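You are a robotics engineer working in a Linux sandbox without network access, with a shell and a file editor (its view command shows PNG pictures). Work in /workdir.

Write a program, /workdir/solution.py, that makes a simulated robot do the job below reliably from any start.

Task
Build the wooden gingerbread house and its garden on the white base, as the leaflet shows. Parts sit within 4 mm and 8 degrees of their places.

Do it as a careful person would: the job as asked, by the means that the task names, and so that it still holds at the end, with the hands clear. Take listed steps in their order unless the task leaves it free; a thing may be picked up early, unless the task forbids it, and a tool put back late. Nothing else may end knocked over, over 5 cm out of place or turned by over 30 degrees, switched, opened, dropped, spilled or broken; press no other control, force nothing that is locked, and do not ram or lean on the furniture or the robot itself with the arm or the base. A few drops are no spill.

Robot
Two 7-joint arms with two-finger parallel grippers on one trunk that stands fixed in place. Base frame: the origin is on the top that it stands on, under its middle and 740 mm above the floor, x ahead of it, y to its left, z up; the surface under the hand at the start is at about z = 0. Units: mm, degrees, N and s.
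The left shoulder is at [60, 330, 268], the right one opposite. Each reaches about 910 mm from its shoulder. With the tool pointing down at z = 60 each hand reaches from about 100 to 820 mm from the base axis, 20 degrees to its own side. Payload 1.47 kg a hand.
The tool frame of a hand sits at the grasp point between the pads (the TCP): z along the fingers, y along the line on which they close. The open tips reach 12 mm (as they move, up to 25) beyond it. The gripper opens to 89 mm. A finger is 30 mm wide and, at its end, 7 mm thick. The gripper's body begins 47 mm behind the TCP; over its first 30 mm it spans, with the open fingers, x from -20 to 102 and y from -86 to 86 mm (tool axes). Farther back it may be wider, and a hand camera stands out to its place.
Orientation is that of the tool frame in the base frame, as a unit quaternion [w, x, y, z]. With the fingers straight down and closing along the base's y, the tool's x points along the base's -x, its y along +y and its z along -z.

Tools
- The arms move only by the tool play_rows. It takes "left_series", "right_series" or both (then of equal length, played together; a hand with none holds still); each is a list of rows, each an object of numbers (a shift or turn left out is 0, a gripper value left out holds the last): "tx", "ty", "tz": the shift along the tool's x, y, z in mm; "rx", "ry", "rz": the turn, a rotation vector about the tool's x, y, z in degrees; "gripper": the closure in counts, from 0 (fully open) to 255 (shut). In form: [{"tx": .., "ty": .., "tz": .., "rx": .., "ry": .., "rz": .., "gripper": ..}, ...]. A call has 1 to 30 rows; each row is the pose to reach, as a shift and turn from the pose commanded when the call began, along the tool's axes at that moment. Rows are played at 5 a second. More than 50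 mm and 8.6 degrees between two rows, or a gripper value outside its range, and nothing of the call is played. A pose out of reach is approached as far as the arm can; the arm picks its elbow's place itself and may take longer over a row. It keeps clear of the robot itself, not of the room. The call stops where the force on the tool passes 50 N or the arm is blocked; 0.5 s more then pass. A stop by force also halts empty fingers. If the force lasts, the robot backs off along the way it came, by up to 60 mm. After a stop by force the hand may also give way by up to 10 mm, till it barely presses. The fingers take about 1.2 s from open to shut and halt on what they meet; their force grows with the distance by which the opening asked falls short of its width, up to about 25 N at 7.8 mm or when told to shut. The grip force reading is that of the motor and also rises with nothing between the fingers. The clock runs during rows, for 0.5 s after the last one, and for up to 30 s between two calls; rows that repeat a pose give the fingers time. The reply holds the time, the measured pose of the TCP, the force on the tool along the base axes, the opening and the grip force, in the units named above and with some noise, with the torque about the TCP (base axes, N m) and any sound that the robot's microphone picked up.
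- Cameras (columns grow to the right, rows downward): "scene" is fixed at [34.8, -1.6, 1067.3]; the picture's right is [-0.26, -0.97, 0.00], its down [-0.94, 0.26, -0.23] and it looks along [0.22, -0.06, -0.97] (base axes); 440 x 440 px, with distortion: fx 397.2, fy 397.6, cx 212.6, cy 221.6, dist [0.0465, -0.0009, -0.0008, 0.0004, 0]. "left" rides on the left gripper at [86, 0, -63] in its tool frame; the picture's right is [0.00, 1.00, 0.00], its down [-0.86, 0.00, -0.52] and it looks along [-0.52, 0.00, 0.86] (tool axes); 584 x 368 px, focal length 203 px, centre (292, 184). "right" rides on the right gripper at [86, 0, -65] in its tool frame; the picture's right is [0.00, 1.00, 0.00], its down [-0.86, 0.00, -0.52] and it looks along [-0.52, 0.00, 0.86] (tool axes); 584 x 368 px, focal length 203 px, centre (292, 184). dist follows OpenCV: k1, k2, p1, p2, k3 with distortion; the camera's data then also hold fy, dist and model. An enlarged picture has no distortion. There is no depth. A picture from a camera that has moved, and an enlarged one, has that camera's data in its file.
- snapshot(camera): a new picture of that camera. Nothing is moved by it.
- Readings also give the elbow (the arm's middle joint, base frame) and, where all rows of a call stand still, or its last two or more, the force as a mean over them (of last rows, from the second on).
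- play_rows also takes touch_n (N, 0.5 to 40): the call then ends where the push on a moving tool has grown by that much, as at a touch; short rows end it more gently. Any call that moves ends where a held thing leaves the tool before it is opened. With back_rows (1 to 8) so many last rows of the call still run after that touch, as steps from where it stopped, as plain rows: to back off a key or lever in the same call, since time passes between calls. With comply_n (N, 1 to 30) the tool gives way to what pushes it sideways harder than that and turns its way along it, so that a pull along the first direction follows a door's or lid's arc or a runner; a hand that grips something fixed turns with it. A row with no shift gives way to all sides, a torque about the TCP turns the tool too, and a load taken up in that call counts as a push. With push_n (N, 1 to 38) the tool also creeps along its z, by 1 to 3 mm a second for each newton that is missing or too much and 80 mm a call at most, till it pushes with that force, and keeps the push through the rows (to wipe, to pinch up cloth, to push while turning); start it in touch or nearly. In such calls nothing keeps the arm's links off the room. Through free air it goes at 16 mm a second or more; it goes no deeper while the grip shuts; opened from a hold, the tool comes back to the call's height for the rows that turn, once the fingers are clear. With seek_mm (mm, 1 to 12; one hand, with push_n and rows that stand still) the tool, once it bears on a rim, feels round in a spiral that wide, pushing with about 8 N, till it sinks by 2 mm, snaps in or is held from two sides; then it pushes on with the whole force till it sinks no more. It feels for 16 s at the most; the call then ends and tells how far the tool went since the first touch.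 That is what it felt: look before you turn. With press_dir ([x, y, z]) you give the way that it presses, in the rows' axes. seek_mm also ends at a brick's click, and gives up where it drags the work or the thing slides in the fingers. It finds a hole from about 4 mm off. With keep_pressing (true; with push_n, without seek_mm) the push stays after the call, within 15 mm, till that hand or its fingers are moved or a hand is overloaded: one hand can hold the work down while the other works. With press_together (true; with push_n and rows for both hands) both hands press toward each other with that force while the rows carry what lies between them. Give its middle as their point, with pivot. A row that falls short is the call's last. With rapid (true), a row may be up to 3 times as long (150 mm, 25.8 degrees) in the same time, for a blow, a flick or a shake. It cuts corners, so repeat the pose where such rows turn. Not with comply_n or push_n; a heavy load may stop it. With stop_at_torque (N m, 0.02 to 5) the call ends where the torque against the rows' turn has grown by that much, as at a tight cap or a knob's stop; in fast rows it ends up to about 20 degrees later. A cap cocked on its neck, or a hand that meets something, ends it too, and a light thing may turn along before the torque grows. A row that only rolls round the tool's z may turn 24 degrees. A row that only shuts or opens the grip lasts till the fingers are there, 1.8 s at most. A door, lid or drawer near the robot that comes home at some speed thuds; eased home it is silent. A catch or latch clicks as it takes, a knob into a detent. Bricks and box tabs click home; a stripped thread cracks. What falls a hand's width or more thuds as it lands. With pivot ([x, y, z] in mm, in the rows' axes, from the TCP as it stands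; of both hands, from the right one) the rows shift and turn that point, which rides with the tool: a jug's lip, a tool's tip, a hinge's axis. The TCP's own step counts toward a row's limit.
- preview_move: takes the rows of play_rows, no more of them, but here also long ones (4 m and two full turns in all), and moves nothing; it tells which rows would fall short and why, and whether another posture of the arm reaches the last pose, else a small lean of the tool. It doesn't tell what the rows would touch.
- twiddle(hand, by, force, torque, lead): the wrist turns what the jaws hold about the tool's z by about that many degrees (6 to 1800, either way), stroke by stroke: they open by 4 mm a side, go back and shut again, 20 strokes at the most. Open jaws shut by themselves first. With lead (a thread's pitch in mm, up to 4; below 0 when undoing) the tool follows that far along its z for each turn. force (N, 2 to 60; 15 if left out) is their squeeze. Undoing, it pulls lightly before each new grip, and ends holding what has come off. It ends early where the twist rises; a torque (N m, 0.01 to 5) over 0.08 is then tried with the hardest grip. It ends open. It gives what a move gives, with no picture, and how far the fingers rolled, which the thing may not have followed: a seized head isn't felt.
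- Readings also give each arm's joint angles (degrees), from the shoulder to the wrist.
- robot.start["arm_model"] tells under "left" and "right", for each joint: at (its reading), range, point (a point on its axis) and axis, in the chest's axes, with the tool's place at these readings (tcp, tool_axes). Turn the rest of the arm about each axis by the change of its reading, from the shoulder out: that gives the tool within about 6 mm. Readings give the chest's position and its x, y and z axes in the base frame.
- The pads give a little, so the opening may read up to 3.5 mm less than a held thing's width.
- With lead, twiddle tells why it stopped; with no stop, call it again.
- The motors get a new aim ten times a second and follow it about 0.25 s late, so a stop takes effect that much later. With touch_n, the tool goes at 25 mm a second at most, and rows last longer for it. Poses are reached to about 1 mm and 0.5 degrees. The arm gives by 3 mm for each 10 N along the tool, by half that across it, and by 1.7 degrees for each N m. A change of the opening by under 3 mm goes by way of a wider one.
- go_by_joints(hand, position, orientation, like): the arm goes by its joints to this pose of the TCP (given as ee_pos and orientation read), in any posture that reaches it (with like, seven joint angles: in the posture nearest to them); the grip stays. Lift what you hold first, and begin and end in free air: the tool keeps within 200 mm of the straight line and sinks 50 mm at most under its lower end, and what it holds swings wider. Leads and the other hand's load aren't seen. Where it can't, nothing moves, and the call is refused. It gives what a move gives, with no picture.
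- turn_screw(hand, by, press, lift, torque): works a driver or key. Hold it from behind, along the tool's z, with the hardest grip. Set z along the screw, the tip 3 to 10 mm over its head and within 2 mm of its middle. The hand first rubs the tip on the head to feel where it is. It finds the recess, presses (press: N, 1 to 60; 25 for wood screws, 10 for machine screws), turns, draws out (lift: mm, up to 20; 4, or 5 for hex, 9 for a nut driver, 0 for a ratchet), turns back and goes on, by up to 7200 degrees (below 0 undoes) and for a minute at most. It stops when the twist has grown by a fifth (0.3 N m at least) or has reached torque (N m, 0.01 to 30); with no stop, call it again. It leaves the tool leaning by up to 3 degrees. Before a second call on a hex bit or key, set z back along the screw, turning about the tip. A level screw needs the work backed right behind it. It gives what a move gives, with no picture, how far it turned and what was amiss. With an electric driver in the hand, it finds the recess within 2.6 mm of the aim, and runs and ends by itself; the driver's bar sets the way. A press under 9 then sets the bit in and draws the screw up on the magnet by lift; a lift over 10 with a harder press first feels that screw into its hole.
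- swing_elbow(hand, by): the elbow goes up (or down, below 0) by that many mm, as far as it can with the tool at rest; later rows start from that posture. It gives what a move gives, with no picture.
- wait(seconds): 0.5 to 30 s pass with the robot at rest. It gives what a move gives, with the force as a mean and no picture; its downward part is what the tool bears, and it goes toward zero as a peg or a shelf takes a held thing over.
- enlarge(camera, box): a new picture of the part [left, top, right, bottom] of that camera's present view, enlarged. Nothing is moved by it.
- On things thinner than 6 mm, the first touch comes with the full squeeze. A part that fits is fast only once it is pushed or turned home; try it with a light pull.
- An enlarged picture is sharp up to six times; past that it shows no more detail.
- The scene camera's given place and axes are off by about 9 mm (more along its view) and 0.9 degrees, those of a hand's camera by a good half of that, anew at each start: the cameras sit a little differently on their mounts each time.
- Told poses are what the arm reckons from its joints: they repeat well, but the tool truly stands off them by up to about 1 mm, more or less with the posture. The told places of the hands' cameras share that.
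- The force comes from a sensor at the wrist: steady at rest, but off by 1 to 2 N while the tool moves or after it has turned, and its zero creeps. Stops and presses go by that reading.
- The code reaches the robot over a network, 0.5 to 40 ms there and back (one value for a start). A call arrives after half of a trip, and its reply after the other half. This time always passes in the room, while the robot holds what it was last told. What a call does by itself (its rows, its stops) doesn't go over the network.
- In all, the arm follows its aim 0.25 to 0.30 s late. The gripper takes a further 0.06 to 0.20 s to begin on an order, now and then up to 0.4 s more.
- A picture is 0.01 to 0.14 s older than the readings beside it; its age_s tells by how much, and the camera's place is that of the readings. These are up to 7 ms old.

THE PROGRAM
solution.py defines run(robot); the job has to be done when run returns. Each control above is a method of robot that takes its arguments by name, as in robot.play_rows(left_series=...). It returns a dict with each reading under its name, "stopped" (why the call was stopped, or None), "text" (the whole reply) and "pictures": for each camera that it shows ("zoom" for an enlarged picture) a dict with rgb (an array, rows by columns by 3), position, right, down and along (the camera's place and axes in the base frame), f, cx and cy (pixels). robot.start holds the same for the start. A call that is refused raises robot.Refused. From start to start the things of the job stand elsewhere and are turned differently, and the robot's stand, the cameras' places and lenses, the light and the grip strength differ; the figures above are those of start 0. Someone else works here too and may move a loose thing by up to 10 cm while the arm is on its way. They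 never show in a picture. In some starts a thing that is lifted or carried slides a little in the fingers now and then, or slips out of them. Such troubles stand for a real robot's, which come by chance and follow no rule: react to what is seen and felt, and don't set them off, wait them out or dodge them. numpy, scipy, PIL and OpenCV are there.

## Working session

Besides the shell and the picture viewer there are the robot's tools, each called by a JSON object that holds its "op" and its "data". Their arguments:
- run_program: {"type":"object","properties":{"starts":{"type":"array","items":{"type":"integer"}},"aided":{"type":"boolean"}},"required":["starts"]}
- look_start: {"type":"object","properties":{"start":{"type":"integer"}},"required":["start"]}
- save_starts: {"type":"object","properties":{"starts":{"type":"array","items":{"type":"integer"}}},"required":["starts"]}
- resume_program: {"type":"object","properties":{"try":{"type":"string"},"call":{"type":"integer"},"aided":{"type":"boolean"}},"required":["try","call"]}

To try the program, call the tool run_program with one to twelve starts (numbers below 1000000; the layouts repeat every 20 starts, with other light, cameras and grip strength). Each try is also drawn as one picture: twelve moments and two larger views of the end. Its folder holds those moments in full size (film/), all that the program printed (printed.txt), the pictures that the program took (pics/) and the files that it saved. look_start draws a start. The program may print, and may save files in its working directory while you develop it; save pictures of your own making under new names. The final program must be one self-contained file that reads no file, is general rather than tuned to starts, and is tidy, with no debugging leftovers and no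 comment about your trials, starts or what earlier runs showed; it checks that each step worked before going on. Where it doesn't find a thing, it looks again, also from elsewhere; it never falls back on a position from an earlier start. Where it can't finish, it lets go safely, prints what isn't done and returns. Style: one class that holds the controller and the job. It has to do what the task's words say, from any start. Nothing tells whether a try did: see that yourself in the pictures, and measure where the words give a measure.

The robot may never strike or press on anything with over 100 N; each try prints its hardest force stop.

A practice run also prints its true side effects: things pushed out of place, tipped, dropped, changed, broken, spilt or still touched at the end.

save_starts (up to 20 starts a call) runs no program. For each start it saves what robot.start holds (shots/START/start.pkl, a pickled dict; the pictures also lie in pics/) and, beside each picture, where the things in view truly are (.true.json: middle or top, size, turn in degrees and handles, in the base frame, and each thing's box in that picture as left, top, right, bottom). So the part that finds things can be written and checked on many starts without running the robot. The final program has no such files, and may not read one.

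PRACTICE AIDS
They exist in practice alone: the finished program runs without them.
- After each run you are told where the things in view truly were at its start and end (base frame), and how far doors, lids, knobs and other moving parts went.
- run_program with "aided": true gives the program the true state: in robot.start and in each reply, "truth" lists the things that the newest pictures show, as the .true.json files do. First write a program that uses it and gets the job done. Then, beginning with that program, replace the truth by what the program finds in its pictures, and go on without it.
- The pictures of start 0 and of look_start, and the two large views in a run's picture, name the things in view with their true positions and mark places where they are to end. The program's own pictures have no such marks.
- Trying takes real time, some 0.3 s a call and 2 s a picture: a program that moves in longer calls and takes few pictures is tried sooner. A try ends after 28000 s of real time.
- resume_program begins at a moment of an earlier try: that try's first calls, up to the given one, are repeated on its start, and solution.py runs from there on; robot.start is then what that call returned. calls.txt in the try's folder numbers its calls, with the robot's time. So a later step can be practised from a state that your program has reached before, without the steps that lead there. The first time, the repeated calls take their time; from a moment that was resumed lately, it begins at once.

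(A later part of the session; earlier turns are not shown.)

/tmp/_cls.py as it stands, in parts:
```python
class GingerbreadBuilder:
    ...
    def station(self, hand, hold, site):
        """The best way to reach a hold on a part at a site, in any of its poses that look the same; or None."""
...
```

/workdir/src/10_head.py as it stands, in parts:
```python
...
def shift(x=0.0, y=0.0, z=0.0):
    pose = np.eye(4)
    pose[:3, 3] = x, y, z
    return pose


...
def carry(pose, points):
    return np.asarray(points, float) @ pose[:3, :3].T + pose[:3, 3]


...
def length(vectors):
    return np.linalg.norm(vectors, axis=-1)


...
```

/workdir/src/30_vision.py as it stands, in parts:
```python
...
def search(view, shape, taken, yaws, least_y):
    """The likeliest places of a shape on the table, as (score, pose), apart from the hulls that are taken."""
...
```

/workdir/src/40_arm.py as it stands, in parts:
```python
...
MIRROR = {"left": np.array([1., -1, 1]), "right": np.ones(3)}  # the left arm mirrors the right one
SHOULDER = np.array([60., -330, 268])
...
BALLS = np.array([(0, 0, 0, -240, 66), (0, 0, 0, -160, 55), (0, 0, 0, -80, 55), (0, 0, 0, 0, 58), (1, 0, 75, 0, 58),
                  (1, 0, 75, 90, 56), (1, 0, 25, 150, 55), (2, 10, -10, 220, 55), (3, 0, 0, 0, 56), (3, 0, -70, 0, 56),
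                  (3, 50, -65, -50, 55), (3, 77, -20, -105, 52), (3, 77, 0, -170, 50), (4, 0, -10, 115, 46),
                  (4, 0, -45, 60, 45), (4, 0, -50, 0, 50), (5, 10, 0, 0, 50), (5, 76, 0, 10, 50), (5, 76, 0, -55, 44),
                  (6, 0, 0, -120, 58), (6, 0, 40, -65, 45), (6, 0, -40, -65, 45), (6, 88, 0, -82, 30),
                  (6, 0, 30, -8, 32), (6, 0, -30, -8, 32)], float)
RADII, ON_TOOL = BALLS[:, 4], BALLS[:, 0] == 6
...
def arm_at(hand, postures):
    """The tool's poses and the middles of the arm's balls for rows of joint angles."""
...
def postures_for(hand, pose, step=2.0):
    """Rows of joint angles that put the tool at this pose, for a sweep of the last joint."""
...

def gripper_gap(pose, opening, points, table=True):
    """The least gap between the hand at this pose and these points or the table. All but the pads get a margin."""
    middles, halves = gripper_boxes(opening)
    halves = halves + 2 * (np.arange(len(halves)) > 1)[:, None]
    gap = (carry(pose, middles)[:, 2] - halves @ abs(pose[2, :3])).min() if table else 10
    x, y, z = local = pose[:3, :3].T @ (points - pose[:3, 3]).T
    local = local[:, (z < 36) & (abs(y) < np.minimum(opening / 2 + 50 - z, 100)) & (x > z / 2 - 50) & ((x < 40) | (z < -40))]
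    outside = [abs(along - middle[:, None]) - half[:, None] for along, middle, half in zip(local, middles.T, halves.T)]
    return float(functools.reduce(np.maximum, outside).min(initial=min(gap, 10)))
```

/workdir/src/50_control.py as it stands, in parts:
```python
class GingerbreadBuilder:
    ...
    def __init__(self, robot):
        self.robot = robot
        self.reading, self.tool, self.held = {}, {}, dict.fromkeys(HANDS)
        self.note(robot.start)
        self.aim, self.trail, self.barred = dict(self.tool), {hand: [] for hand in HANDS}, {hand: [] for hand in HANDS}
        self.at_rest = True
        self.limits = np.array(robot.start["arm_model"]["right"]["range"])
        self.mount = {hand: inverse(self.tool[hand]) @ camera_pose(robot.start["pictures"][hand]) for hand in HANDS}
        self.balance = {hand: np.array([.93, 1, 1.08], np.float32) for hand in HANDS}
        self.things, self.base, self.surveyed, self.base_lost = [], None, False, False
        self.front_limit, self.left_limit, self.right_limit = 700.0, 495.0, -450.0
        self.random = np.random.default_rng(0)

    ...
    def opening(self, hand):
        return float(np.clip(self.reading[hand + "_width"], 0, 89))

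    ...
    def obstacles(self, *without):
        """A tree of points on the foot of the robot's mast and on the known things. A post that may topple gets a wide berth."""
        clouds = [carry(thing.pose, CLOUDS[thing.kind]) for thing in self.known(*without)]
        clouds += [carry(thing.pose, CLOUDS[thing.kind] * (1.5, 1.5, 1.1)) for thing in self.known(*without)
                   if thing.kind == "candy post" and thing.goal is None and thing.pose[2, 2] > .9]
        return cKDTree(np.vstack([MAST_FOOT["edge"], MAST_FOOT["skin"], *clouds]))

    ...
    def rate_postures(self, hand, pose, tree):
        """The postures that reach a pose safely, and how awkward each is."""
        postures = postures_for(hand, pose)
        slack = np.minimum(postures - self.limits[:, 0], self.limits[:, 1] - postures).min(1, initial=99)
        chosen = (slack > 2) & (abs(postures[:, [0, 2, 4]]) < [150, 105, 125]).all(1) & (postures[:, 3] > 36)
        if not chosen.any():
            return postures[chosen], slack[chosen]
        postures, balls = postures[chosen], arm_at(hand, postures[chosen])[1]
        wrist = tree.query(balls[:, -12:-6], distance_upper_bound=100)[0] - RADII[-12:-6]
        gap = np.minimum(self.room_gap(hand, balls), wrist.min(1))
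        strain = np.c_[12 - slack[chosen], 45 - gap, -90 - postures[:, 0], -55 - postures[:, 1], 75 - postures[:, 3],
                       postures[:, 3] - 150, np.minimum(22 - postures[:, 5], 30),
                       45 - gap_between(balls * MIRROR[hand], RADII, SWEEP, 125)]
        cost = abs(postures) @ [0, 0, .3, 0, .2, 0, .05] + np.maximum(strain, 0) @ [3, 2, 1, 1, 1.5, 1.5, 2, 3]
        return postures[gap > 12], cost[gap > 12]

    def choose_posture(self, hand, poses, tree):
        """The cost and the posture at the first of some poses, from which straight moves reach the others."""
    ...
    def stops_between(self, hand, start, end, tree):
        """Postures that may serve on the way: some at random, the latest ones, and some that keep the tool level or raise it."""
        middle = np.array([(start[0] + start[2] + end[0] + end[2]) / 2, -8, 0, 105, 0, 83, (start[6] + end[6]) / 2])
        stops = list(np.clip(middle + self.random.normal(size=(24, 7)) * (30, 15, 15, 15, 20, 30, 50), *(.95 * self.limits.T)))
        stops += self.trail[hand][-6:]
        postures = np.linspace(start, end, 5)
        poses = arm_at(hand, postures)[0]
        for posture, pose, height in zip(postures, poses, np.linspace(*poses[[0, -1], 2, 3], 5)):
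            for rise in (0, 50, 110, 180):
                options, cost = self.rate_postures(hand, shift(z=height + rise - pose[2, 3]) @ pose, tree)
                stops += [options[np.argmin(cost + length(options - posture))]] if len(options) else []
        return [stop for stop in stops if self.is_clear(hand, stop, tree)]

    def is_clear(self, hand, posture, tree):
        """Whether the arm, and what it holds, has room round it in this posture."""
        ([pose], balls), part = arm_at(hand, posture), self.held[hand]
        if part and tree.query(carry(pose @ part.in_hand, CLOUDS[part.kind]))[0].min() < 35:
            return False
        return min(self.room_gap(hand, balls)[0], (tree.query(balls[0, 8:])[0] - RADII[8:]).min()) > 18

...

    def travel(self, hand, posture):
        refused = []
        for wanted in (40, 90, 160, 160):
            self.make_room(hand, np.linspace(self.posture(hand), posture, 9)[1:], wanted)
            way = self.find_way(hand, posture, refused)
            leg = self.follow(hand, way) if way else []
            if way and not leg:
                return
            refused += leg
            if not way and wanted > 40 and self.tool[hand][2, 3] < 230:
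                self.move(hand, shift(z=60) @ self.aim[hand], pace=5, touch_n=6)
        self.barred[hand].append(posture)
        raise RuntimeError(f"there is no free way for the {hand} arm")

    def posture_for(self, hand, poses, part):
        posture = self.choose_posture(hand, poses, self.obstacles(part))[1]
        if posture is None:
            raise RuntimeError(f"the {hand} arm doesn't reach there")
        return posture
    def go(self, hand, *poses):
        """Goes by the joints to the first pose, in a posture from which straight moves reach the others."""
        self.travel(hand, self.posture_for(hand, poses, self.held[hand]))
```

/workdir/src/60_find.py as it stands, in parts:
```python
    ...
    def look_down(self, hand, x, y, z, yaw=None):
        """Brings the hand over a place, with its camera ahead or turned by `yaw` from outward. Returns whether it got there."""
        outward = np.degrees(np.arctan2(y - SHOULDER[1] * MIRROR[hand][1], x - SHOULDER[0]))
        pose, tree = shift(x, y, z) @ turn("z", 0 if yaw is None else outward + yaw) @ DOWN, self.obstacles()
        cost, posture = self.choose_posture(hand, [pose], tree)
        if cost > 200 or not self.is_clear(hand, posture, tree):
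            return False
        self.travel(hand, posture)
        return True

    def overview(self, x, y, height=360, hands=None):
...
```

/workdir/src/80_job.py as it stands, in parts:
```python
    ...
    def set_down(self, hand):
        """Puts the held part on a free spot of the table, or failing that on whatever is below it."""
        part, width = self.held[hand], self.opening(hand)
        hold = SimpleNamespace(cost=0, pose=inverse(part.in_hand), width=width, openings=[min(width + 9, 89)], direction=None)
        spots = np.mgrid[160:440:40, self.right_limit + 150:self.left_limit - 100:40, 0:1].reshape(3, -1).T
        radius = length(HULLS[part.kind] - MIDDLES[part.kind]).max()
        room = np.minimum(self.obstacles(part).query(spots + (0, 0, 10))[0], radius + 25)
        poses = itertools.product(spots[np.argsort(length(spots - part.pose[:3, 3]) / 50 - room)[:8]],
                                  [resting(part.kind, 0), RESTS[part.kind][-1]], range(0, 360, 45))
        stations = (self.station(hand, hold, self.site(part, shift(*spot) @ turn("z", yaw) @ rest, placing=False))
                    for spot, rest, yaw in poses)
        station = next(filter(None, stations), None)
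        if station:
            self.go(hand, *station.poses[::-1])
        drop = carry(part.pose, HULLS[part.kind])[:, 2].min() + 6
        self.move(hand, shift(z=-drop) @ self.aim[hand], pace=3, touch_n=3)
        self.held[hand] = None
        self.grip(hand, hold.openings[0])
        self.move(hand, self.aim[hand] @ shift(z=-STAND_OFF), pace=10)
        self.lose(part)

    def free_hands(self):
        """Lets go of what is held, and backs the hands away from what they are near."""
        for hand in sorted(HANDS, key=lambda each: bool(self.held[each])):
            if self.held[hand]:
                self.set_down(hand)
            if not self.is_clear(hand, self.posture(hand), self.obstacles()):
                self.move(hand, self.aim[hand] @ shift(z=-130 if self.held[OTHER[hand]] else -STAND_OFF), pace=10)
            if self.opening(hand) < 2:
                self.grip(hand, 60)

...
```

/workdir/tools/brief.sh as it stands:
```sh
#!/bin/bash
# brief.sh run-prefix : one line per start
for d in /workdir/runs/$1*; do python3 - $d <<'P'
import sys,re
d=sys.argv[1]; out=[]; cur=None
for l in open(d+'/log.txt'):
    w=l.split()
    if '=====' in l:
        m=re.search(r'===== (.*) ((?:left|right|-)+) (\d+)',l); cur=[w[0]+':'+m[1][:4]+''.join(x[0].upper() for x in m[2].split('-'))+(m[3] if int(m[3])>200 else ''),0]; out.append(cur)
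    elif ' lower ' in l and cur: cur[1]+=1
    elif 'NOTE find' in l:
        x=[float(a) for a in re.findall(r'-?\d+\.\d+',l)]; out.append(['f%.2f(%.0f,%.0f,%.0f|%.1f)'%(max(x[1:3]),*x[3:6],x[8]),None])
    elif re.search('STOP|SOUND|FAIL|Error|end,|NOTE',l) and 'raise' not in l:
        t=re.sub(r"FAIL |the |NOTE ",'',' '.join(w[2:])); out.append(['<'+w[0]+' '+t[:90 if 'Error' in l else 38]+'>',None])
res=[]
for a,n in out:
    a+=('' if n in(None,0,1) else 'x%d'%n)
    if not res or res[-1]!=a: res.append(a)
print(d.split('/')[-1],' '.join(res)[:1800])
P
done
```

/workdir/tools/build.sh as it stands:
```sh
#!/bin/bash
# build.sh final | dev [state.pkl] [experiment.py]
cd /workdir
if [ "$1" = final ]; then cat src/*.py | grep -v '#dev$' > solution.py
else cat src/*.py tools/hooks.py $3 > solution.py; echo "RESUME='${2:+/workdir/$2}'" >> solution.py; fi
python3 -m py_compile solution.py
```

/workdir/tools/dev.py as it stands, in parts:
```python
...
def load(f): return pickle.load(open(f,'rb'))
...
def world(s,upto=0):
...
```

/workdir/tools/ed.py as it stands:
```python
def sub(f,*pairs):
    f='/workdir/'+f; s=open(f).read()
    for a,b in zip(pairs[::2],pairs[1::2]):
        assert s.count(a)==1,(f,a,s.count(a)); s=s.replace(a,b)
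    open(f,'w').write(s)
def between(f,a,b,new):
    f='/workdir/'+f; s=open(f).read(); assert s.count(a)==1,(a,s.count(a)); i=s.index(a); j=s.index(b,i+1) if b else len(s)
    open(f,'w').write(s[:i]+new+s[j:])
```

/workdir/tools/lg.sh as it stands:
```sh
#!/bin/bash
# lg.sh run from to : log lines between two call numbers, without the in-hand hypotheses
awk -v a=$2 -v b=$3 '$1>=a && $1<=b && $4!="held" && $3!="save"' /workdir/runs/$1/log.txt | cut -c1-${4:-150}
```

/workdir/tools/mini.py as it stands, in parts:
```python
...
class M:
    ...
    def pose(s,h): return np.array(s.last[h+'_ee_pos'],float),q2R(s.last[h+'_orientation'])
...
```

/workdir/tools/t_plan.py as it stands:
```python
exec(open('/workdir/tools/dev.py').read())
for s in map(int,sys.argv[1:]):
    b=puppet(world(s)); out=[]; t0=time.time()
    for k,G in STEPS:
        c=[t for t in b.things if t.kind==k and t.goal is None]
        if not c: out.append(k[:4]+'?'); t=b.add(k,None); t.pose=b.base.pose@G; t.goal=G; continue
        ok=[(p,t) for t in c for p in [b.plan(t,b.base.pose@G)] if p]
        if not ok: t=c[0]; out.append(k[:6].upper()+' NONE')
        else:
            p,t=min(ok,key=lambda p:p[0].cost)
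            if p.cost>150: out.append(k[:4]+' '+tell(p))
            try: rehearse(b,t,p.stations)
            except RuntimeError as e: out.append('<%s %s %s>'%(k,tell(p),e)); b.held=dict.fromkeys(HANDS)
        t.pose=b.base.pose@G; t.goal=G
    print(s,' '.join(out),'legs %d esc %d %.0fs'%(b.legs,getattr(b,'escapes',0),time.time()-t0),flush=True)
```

```bash
cd /workdir
python3 - <<'E'
import sys; sys.path.insert(0,'tools')
from ed import *
sub('src/50_control.py',
'''        self.limits = np.array(robot.start["arm_model"]["right"]["range"])
''','''        self.limits = np.array(robot.start["arm_model"]["right"]["range"])
        self.limits[5, 0] = -14  # the wrist is never bent far backward
''',
'''        chosen = (slack > 2) & (abs(postures[:, [0, 2, 4]]) < [150, 105, 125]).all(1) & (postures[:, 3] > 36)
        if not chosen.any():
            return postures[chosen], slack[chosen]
''','''        chosen = (slack > 2) & (abs(postures[:, [0, 2, 4]]) < [150, 105, 125]).all(1) & (postures[:, 3] > 36)
        if not chosen.any() or crowds_column(hand, pose):
            return postures[:0], slack[:0]
''',
'''            for rise in (0, 50, 110, 180):
                options, cost = self.rate_postures(hand, shift(z=height + rise - pose[2, 3]) @ pose, tree)
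''','''            for level in np.unique(np.minimum(height + np.array([0, 50, 110, 180]), 450)):
                options, cost = self.rate_postures(hand, shift(z=level - pose[2, 3]) @ pose, tree)
''',
'''    def travel(self, hand, posture):
        refused = []
''','''    def arrives(self, hand, posture):
        """Goes to a posture by a free way. Returns whether there was one."""
        refused = []
''',
'''            if way and not leg:
                return
''','''            if way and not leg:
                return True
''',
'''        self.barred[hand].append(posture)
        raise RuntimeError(f"there is no free way for the {hand} arm")
''','''        self.barred[hand].append(posture)
        return False

    def travel(self, hand, posture):
        if not self.arrives(hand, posture):
            raise RuntimeError(f"there is no free way for the {hand} arm")
''')
sub('src/60_find.py','''        if cost > 200 or not self.is_clear(hand, posture, tree):
            return False
        self.travel(hand, posture)
        return True
''','''        return cost < 200 and self.is_clear(hand, posture, tree) and self.arrives(hand, posture)
''')
sub('src/40_arm.py','''def gripper_gap(pose''','''def crowds_column(hand, pose):
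    """Whether the fingers or the camera come so near the arm's own column that the robot would stop."""
    points = carry(pose, [(0, 40, 5), (0, -40, 5), (0, 0, 18), (100, 0, -72)]) - SHOULDER * MIRROR[hand]
    return (length(np.c_[points[:, :2], np.maximum(points[:, 2], 0)]) < (92, 92, 104, 84)).any()


def gripper_gap(pose''')
sub('src/80_job.py','''        room = np.minimum(self.obstacles(part).query(spots + (0, 0, 10))[0], radius + 25)
''','''        room = np.minimum(tree.query(spots + (0, 0, 10))[0], radius + 25)
''',
'''        part, width = self.held[hand], self.opening(hand)
''','''        part, width, tree = self.held[hand], self.opening(hand), self.obstacles(self.held[hand])
''',
'''        station = next(filter(None, stations), None)
        if station:
            self.go(hand, *station.poses[::-1])
''','''        for station in sorted(itertools.islice(filter(None, stations), 6), key=cost_of):
            posture = self.choose_posture(hand, station.poses[::-1], tree)[1]
            if posture is not None and self.arrives(hand, posture):
                break
''',
'''            if not self.is_clear(hand, self.posture(hand), self.obstacles()):
''','''            if (self.obstacles().query(carry(self.tool[hand], BALLS[ON_TOOL, 1:4]))[0] - RADII[ON_TOOL]).min() < 18:
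''')
E
cat > /tmp/p2.py <<'E'
exec(open('/workdir/tools/dev.py').read())
import re
b=world(11); b.right_limit=-900; tree=cKDTree(np.array([[0,0,-999.]]))
rows=[]
for q0,poses,r in load('runs/039_start11/prev.pkl'):
    m=re.search(r'\(row (\d+): ([^;]*); short by ([\d.]+)',r['text'])
    if not m: continue
    i=int(m[1])-1; q=q0
    for P in poses[:max(i,1)]:
        Q=postures_for('right',P,.5); q=Q[length(Q-q).argmin()]
    mine=[k for k,p in enumerate(poses) if (lambda Q:len(Q) and length(Q-q).min()<50)(b.rate_postures('right',p,tree)[0])]
    pts=carry(P,[(0, 40, 5), (0, -40, 5), (0, 0, 18), (100, 0, -72)])-SHOULDER
    rows.append((200-4*max(mine,default=0)-(204-4*i),204-4*i,*length(pts[:,:2]).round(),q[3].round()))
for r in sorted(rows)[:30]: print(*r)
print(sorted(r[0] for r in rows))
P=arm_at('right',[10,-10,0,120,0,70,20]); print(P[1][0][ON_TOOL]-carry(P[0][0],BALLS[ON_TOOL,1:4]))
P=arm_at('left',[10,-10,0,120,0,70,20]); print(P[1][0][ON_TOOL]-carry(P[0][0],BALLS[ON_TOOL,1:4]))
E
python3 /tmp/p2.py
```

```text
-8 152 114.0 192.0 156.0 184.0 179.0
-4 120 125.0 119.0 115.0 88.0 169.0
-4 148 185.0 111.0 147.0 192.0 179.0
0 104 100.0 115.0 104.0 213.0 175.0
0 112 129.0 103.0 104.0 231.0 175.0
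0 116 142.0 95.0 109.0 85.0 174.0
0 120 96.0 141.0 107.0 228.0 160.0
0 120 143.0 95.0 107.0 154.0 160.0
0 144 179.0 113.0 147.0 132.0 179.0
4 108 124.0 98.0 103.0 218.0 178.0
4 108 132.0 88.0 104.0 104.0 180.0
4 112 124.0 106.0 101.0 233.0 162.0
4 116 108.0 130.0 103.0 102.0 158.0
4 116 131.0 104.0 103.0 116.0 161.0
4 120 89.0 146.0 108.0 213.0 161.0
4 120 151.0 89.0 112.0 115.0 165.0
4 128 89.0 166.0 125.0 201.0 179.0
4 132 125.0 146.0 129.0 84.0 178.0
4 148 187.0 110.0 149.0 207.0 181.0
4 180 163.0 201.0 183.0 84.0 173.0
8 108 84.0 133.0 100.0 214.0 175.0
8 108 106.0 119.0 100.0 228.0 174.0
8 112 85.0 139.0 109.0 125.0 172.0
8 116 88.0 147.0 117.0 209.0 178.0
8 120 88.0 152.0 112.0 131.0 174.0
8 120 88.0 153.0 113.0 113.0 160.0
8 120 154.0 84.0 113.0 131.0 165.0
8 124 89.0 160.0 125.0 77.0 173.0
8 124 159.0 86.0 119.0 169.0 177.0
8 152 191.0 114.0 153.0 176.0 182.0
[-8, -4, -4, 0, 0, 0, 0, 0, 0, 4, 4, 4, 4, 4, 4, 4, 4, 4, 4, 4, 8, 8, 8, 8, 8, 8, 8, 8, 8, 8, 12, 12, 12, 12, 12, 12, 12, 12, 12, 12, 12, 12, 16, 16, 16, 16, 16, 16, 20, 20, 20, 24, 24, 24, 24, 28, 28, 32, 32, 36, 36, 36, 40, 40, 40, 44, 44, 48]
[[0. 0. 0.]
 [0. 0. 0.]
 [0. 0. 0.]
 [0. 0. 0.]
 [0. 0. 0.]
 [0. 0. 0.]]
[[  0.     0.     0.  ]
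 [-13.89  78.78   0.  ]
 [ 13.89 -78.78   0.  ]
 [  0.     0.     0.  ]
 [-10.42  59.09   0.  ]
 [ 10.42 -59.09   0.  ]]
```

```bash
cd /workdir && python3 - <<'E'
import sys; sys.path.insert(0,'tools')
from ed import *
sub('src/50_control.py',
'''        self.limits[5, 0] = -14  # the wrist is never bent far backward
''','''        self.limits[3], self.limits[5, 0] = (34, 180), -14  # the elbow and the wrist are kept from their extremes
''',
''' < [150, 105, 125]).all(1) & (postures[:, 3] > 36)
''',''' < [150, 105, 125]).all(1)
''')
E
python3 -c "
import pickle;print(pickle.load(open('shots/0/start.pkl','rb'))['arm_model']['right']['range'])"; grep -n "limits" src/*.py; cat tools/par.sh; timeout 570 tools/par.sh tools/t_plan.py 9 13 10 2 3 4 5 6
```

```text
[[-175.0, 175.0], [-116.0, 118.0], [-175.0, 175.0], [-3.0, 181.0], [-175.0, 175.0], [-95.0, 178.0], [-175.0, 175.0]]
src/40_arm.py:95:    limits = [(x0, x1, *sorted((way * y0, way * y1)), z0, z1) for x0, x1, y0, y1, z0, z1 in finger for way in (1, -1)]
src/40_arm.py:96:    limits += [(-26, 26, -53, 53, -80, -45), (-38, 38, -53, 53, -210, -80), (-57, -30, -18, 18, -122, -75),
src/40_arm.py:98:    limits = np.array(limits, float).reshape(-1, 3, 2)
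src/40_arm.py:99:    return limits.mean(2), (limits[..., 1] - limits[..., 0]) / 2
src/50_control.py:10:        self.limits = np.array(robot.start["arm_model"]["right"]["range"])
src/50_control.py:11:        self.limits[3], self.limits[5, 0] = (34, 180), -14  # the elbow and the wrist are kept from their extremes
src/50_control.py:130:        slack = np.minimum(postures - self.limits[:, 0], self.limits[:, 1] - postures).min(1, initial=99)
src/50_control.py:176:        stops = list(np.clip(middle + self.random.normal(size=(24, 7)) * (30, 15, 15, 15, 20, 30, 50), *(.95 * self.limits.T)))
#!/bin/bash
# par.sh script  a b c ... : runs on two cores
export OMP_NUM_THREADS=1 OPENBLAS_NUM_THREADS=1; f=$1; shift; A=(); B=(); i=0
for x in "$@"; do if ((i%2)); then B+=($x); else A+=($x); fi; i=$((i+1)); done
python3 $f ${A[@]} >/tmp/o1 2>&1 & python3 $f ${B[@]} >/tmp/o2 2>&1; wait; cat /tmp/o1 /tmp/o2
9 door L15/15:195 chim RL29/0:538 legs 56 esc 0 63s
10 door L15/15:196 chim R43/45:230 cand R0/0:176 legs 48 esc 0 61s
3  legs 60 esc 0 46s
5  legs 51 esc 0 31s
13 chim R15/15:156 legs 64 esc 0 56s
2  legs 46 esc 0 48s
4  legs 51 esc 0 43s
6  legs 63 esc 0 44s
```

```bash
cd /workdir && python3 - <<'E'
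import sys; sys.path.insert(0,'tools')
from ed import *
sub('src/50_control.py',
'''        self.limits[3], self.limits[5, 0] = (34, 180), -14  # the elbow and the wrist are kept from their extremes
''','''        self.limits[[3, 5], 0] = 34, -14  # the elbow is never quite stretched, nor the wrist bent far backward
''')
E
tools/brief.sh 036; tools/brief.sh 034
```

```text
036_start149 f0.68(244,-316,29|1.0) f0.65(182,-275,10|0.0) 82:sideL 116:sideL 152:gablL 187:gablL 222:doorL 257:roofL 292:roofL 324:ridgLx2 359:chimRLR910 <402 refused left [24.50 -10.90 7.80 145.80> 442:treeLx4 485:treeL 520:candR 557:candRx2 594:figuL <639 end, real 1593 s>
036_start150 f0.86(490,-376,22|1.0) f0.76(167,-279,30|1.0) f0.73(291,-423,40|1.0) f0.76(324,-521,10|-0.0) 110:sideR 146:sideL 184:gablL 219:gablL 254:doorLx6 304:roofL 340:roofR 373:ridgR 410:chimR231x2 445:treeLx10 503:treeL 536:candR 570:candL 606:figuL <650 end, real 1547 s>
036_start153 f0.83(260,-525,18|1.0) f0.57(323,-454,39|1.0) f0.75(151,-499,29|1.0) f0.24(229,-513,12|-0.3) f0.64(324,-455,40|1.0) f0.75(144,-428,15|1.0) 141:sideR 177:sideL 212:gablR 248:gablL 284:doorR 318:roofR 353:roofL 389:ridgR 425:chimR <439 hand met something on its way to chimn> f0.75(144,-429,15|1.0) 452:chimR <466 hand met something on its way to chimn> f0.73(144,-429,15|1.0) 479:chimR229 512:treeR 548:treeR 584:candR 619:candR 656:figuR <698 end, real 1675 s>
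036_start156 f0.68(257,-187,39|1.0) f0.76(254,-281,38|1.0) f0.69(328,-370,9|0.0) 95:sideL <116 STOP go_by_joints stopped (left hand):> <116 side wall slipped out of fingers> f0.87(212,432,60|1.0) 130:sideL 164:sideL 200:gablL 235:gablL <252 gable wall slipped out of fingers> f0.89(347,412,72|1.0) 266:gablL 302:doorR 339:roofL 375:roofL 413:ridgL 447:chimR244 482:treeR 518:treeL 554:candL 588:candRx3 628:figuL <675 end, real 1685 s>
034_start116 f0.81(350,-234,28|1.0) f0.83(255,-281,41|1.0) f0.72(258,-186,40|1.0) f0.68(329,-370,11|-0.0) 108:sideL 143:sideL 179:gablL 214:gablL 249:doorR 286:roofL 322:roofL 360:ridgL 394:chimR243 429:treeR 466:treeL 502:candL <522 STOP go_by_joints stopped (left hand):> <522 candy post slipped out of fingers> f0.96(258,-174,26|-0.2) 537:candR 572:candLR411 633:figuL <676 doubt roof panel 0.49 [0.73 0.46]> <684 doubt roof panel 0.47 [0.96 0.67]> f0.52(295,98,90|-0.0) f0.19(283,168,72|-0.2) <731 roof panel doesn't sit right> <731 roof panel can't be taken as it lies> f0.13(286,135,58|-0.0) <849 a roof panel can't be found> f0.56(292,71,96|-0.6) f0.17(300,176,94|-0.3) <889 roof panel can't be taken as it lies> f0.14(293,172,61|-0.4) <1007 a roof panel can't be found> f0.17(299,181,76|-0.3) <1125 a roof panel can't be found> f0.19(285,136,80|-0.0) f0.15(281,166,69|-0.2) <1249 a roof panel can't be found> f0.32(288,95,84|-0.2) f0.19(286,174,41|-0.5) <1373 a roof panel can't be found> <1375 end, real 3729 s>
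034_start117 f0.87(232,-587,18|1.0) f0.81(127,-547,29|1.0) f0.78(306,-467,39|1.0) f0.77(302,-417,25|1.0) 108:sideRx2 146:sideR 180:gablR 215:gablL 251:doorLx2 288:roofR 324:roofL 359:ridgR 394:chimR 427:treeLx4 469:treeR 504:candRx2 538:candRx2 573:figuR <617 end, real 2036 s>
034_start118 56:sideLx2 92:sideR 127:gablL 163:gablL <183 gable wall slipped out of fingers> f0.93(449,361,25|0.0) 197:gablLR444x9 271:doorRx2 306:roofR 341:roofL 376:ridgR 409:chimR 441:treeL 478:treeL 513:candR 549:candR 592:figuR <635 end, real 1954 s>
034_start119 f0.73(164,-216,29|1.0) f0.69(316,-371,25|1.0) 81:sideL 115:sideL 149:gablL 185:gablL 221:doorL 257:roofL 293:roofL 327:ridgR 361:chimR 394:treeLx2 430:treeL 463:candL 497:candRx2 533:figuRx2 <579 end, real 1807 s>
034_start120 f0.92(182,-344,18|1.0) f0.73(200,-497,29|1.0) f0.80(255,-549,16|1.0) 95:sideL 130:sideR 168:gablL 204:gablL 239:doorR 274:roofR 309:roofL 345:ridgR 380:chimR 413:treeL 449:treeR 487:candR 522:candR 558:figuR <598 doubt figure 0.51 [2.96 0.93]> <608 end, real 1881 s>
034_start122 f0.48(175,-11,46|-0.3) f0.71(172,19,19|1.0) f0.68(248,-269,29|1.0) 90:sideLx4 131:sideL 167:gablL 203:gablL 238:doorL 272:roofL 307:roofL 343:ridgL 378:chimL 413:treeLx6 457:treeL 490:candL 525:candL 560:figuL <605 end, real 1929 s>
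034_start124 56:sideLx2 94:sideLx6 140:gablL 175:gablL 210:doorL 247:roofR 283:roofL 318:ridgR 353:chimR 386:treeLx2 422:treeL 456:candL 490:candL 524:figuR <569 end, real 1818 s>
034_start127 f0.60(257,-395,39|1.0) f0.77(152,-474,29|1.0) f0.36(257,-415,58|0.1) f0.68(257,-395,39|1.0) f0.74(258,-473,10|-0.0) 107:sideLx2 142:sideL 178:gablL 214:gablL 250:doorLx2 287:roofR 323:roofL 358:ridgR 392:chimR241 427:treeLx3 468:treeR 503:candRx2 538:candRx2 573:figuR <617 end, real 1985 s>
034_start128 f0.78(321,-499,28|1.0) f0.73(225,-370,40|1.0) f0.69(491,-497,29|1.0) f0.82(527,-405,11|0.0) 108:sideL 143:sideRx2 182:gablL 218:gablL 253:doorRx2 289:roofR 324:roofL 360:ridgR 395:chimR292 <413 refused right [58.90 29.70 -78.90 144.> 428:treeL 464:treeRx2 505:candR 542:candR 577:figuLx2 <619 doubt figure 0.44 [1.11 0.32]> <631 end, real 1998 s>
034_start129 f0.66(207,71,31|1.0) f0.79(244,-316,30|1.0) f0.70(183,-274,11|0.0) 97:sideL 131:sideL 167:gablL 202:gablL 238:doorL 273:roofL 308:roofL 340:ridgL 374:chimRLR921 <407 there is less room round chimney than > f0.96(380,-22,18|0.6) 426:chimL 460:treeL 496:treeL 532:candRx2 570:candR <578 candy post isn't where it was> f0.93(227,-333,9|0.2) 591:candLR485 646:figuL <690 doubt candy post 0.53 [0.77 0.38]> <698 doubt roof panel 0.53 [1.17 0.62]> <708 end, real 2229 s>
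034_start130 f0.44(287,-441,58|0.1) f0.72(290,-422,40|1.0) f0.81(324,-520,11|-0.0) 88:sideR <107 side wall slipped out of fingers> <108 STOP play_rows stopped in row 2 (right> f0.86(325,255,54|1.0) 125:sideR 160:sideLx9 233:gablLx19 309:gablL 344:doorLx4 385:roofL 421:roofR 454:ridgR <473 ridge slipped out of fingers> f0.78(516,-377,22|1.0) 487:ridgR 523:chimR232 557:treeLx2 592:treeL 626:candR204 661:candL 696:figuL <740 end, real 2197 s>
034_start134 f0.41(501,-49,44|0.3) f0.64(325,-129,39|1.0) f0.10(317,-130,11|-0.0) f0.68(519,-50,31|1.0) f0.57(429,-236,15|1.0) f0.20(384,-361,21|0.9) f0.20(299,-373,43|0.4) 141:sideL 175:sideL 210:gablL 245:gablL 280:doorL 316:roofR 350:roofL 388:ridgR 424:chimL 459:treeLx4 501:treeLx4 543:candL 576:candRx2 612:figuLx2 <657 end, real 2099 s>
```

```bash
cd /workdir && tools/lg.sh 036_start150 460 502 130 | grep -v STOP; echo; tools/lg.sh 034_start130 178 232 130| grep -v STOP
```

```text
461 658s grasp [0.08 -0.28 -0.18 -0.01 -0.16 -0.16] F[0.0, 0.0, 0.0] M[0.0, 0.0, 0.0] w8.0
465 662s hold [-0.52 -0.35 0.57 0.05 -0.10 -0.04]
470 667s hold [-0.14 -0.28 -0.01 0.10 -0.19 -0.09]
471 667s #148 site site 0.86(0.86 0.93) n497 [1.02 -0.21 0.30 0.03 -0.31 0.79]
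473 671s lower [-0.05 -0.17 10.55 0.17 0.18 -0.14] F[-0.5, 0.3, 0.6] M[-0.01, -0.04, 0.0] w8.0
474 672s lower [-0.15 -0.16 10.45 0.17 0.18 -0.14] F[-0.5, 0.0, 0.6] M[0.05, -0.03, -0.01] w8.0
477 676s lower [1.24 0.54 11.45 0.04 -0.27 0.33] F[-0.3, 0.2, 0.7] M[0.01, 0.0, 0.0] w8.0
480 680s lower [-1.29 -0.19 10.45 0.17 0.30 -0.14] F[-0.1, 0.2, 0.6] M[0.06, 0.02, -0.01] w8.0
481 681s lower [-1.23 -0.52 10.55 0.05 0.07 -0.25] F[0.3, 0.6, 0.0] M[0.02, 0.01, -0.02] w8.0
484 685s lower [-0.26 0.44 10.35 -0.18 0.08 0.21] F[-0.1, -0.7, 0.6] M[-0.02, -0.01, -0.01] w8.0
485 686s lower [-0.25 0.47 10.35 -0.41 0.09 0.09] F[-0.3, -0.5, 0.9] M[-0.08, -0.02, -0.01] w8.0
488 690s lower [0.10 -0.43 10.75 0.27 -0.05 0.10] F[-0.2, 0.7, 0.7] M[0.03, -0.01, -0.01] w8.0
489 692s lower [0.21 -0.34 10.65 0.27 -0.05 0.10] F[-0.4, 0.5, 0.8] M[0.05, 0.02, -0.01] w8.0
494 694s hold [-0.13 -0.27 0.00 0.13 -0.24 -0.10]
495 694s #153 site site 0.88(0.88 0.95) n476 [-0.14 -0.08 -0.19 -0.02 -0.05 -0.01]
497 700s lower [-0.70 0.30 -0.23 -0.02 0.05 -0.23] F[0.0, 0.2, 0.6] M[0.01, 0.05, 0.0] w8.0

180 279s hold [-0.00 0.00 -0.00 0.00 0.00 0.00]
187 288s hold [0.01 -0.09 -0.01 -0.01 0.07 -0.03]
188 288s #44 site site 0.82(0.82 0.95) n386 [0.56 0.19 -0.42 0.07 -0.06 -0.41]
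190 295s lower [4.49 0.35 -4.80 -0.04 -0.50 0.26] F[0.1, 1.6, 2.3] M[0.04, 0.03, 0.02] w8.0
195 303s lower [5.31 0.17 -4.46 -0.11 -0.24 0.35] F[0.3, -0.5, 0.1] M[0.0, 0.04, 0.02] w8.0
200 312s lower [5.45 0.11 -3.65 -0.17 0.40 -0.29] F[-0.6, 0.8, 0.7] M[-0.04, -0.09, -0.01] w8.0
205 319s lower [3.66 0.46 -4.34 0.32 -0.10 -0.20] F[-0.6, 0.5, 0.0] M[-0.06, -0.08, -0.01] w8.0
210 328s lower [5.05 0.53 -4.26 -0.30 -0.25 0.13] F[-0.7, -0.3, 0.5] M[0.03, 0.07, -0.03] w8.0
217 332s hold [0.32 -0.05 -6.85 0.07 1.10 0.03]
218 332s #59 site site 0.90(0.90 0.98) n321 [0.23 -0.03 0.11 0.06 -0.06 -0.06]
220 337s lower [-1.10 0.46 2.75 0.11 0.30 0.31] F[-0.6, 0.6, 0.7] M[-0.09, -0.01, -0.03] w8.0
221 338s lower [-1.02 0.45 2.75 0.09 0.31 0.23] F[-0.2, 0.3, 0.7] M[-0.01, 0.03, -0.01] w8.0
226 345s lower [-0.50 0.85 2.17 0.25 -0.28 -0.29] F[-0.4, 0.5, 1.0] M[-0.02, -0.03, 0.01] w8.0
227 346s lower [-0.52 0.74 2.18 0.17 -0.20 -0.28] F[-0.5, 0.7, 0.6] M[-0.02, 0.0, 0.02] w8.0
```

```bash
cd /workdir && tools/build.sh dev
```

```text
(no output)
```

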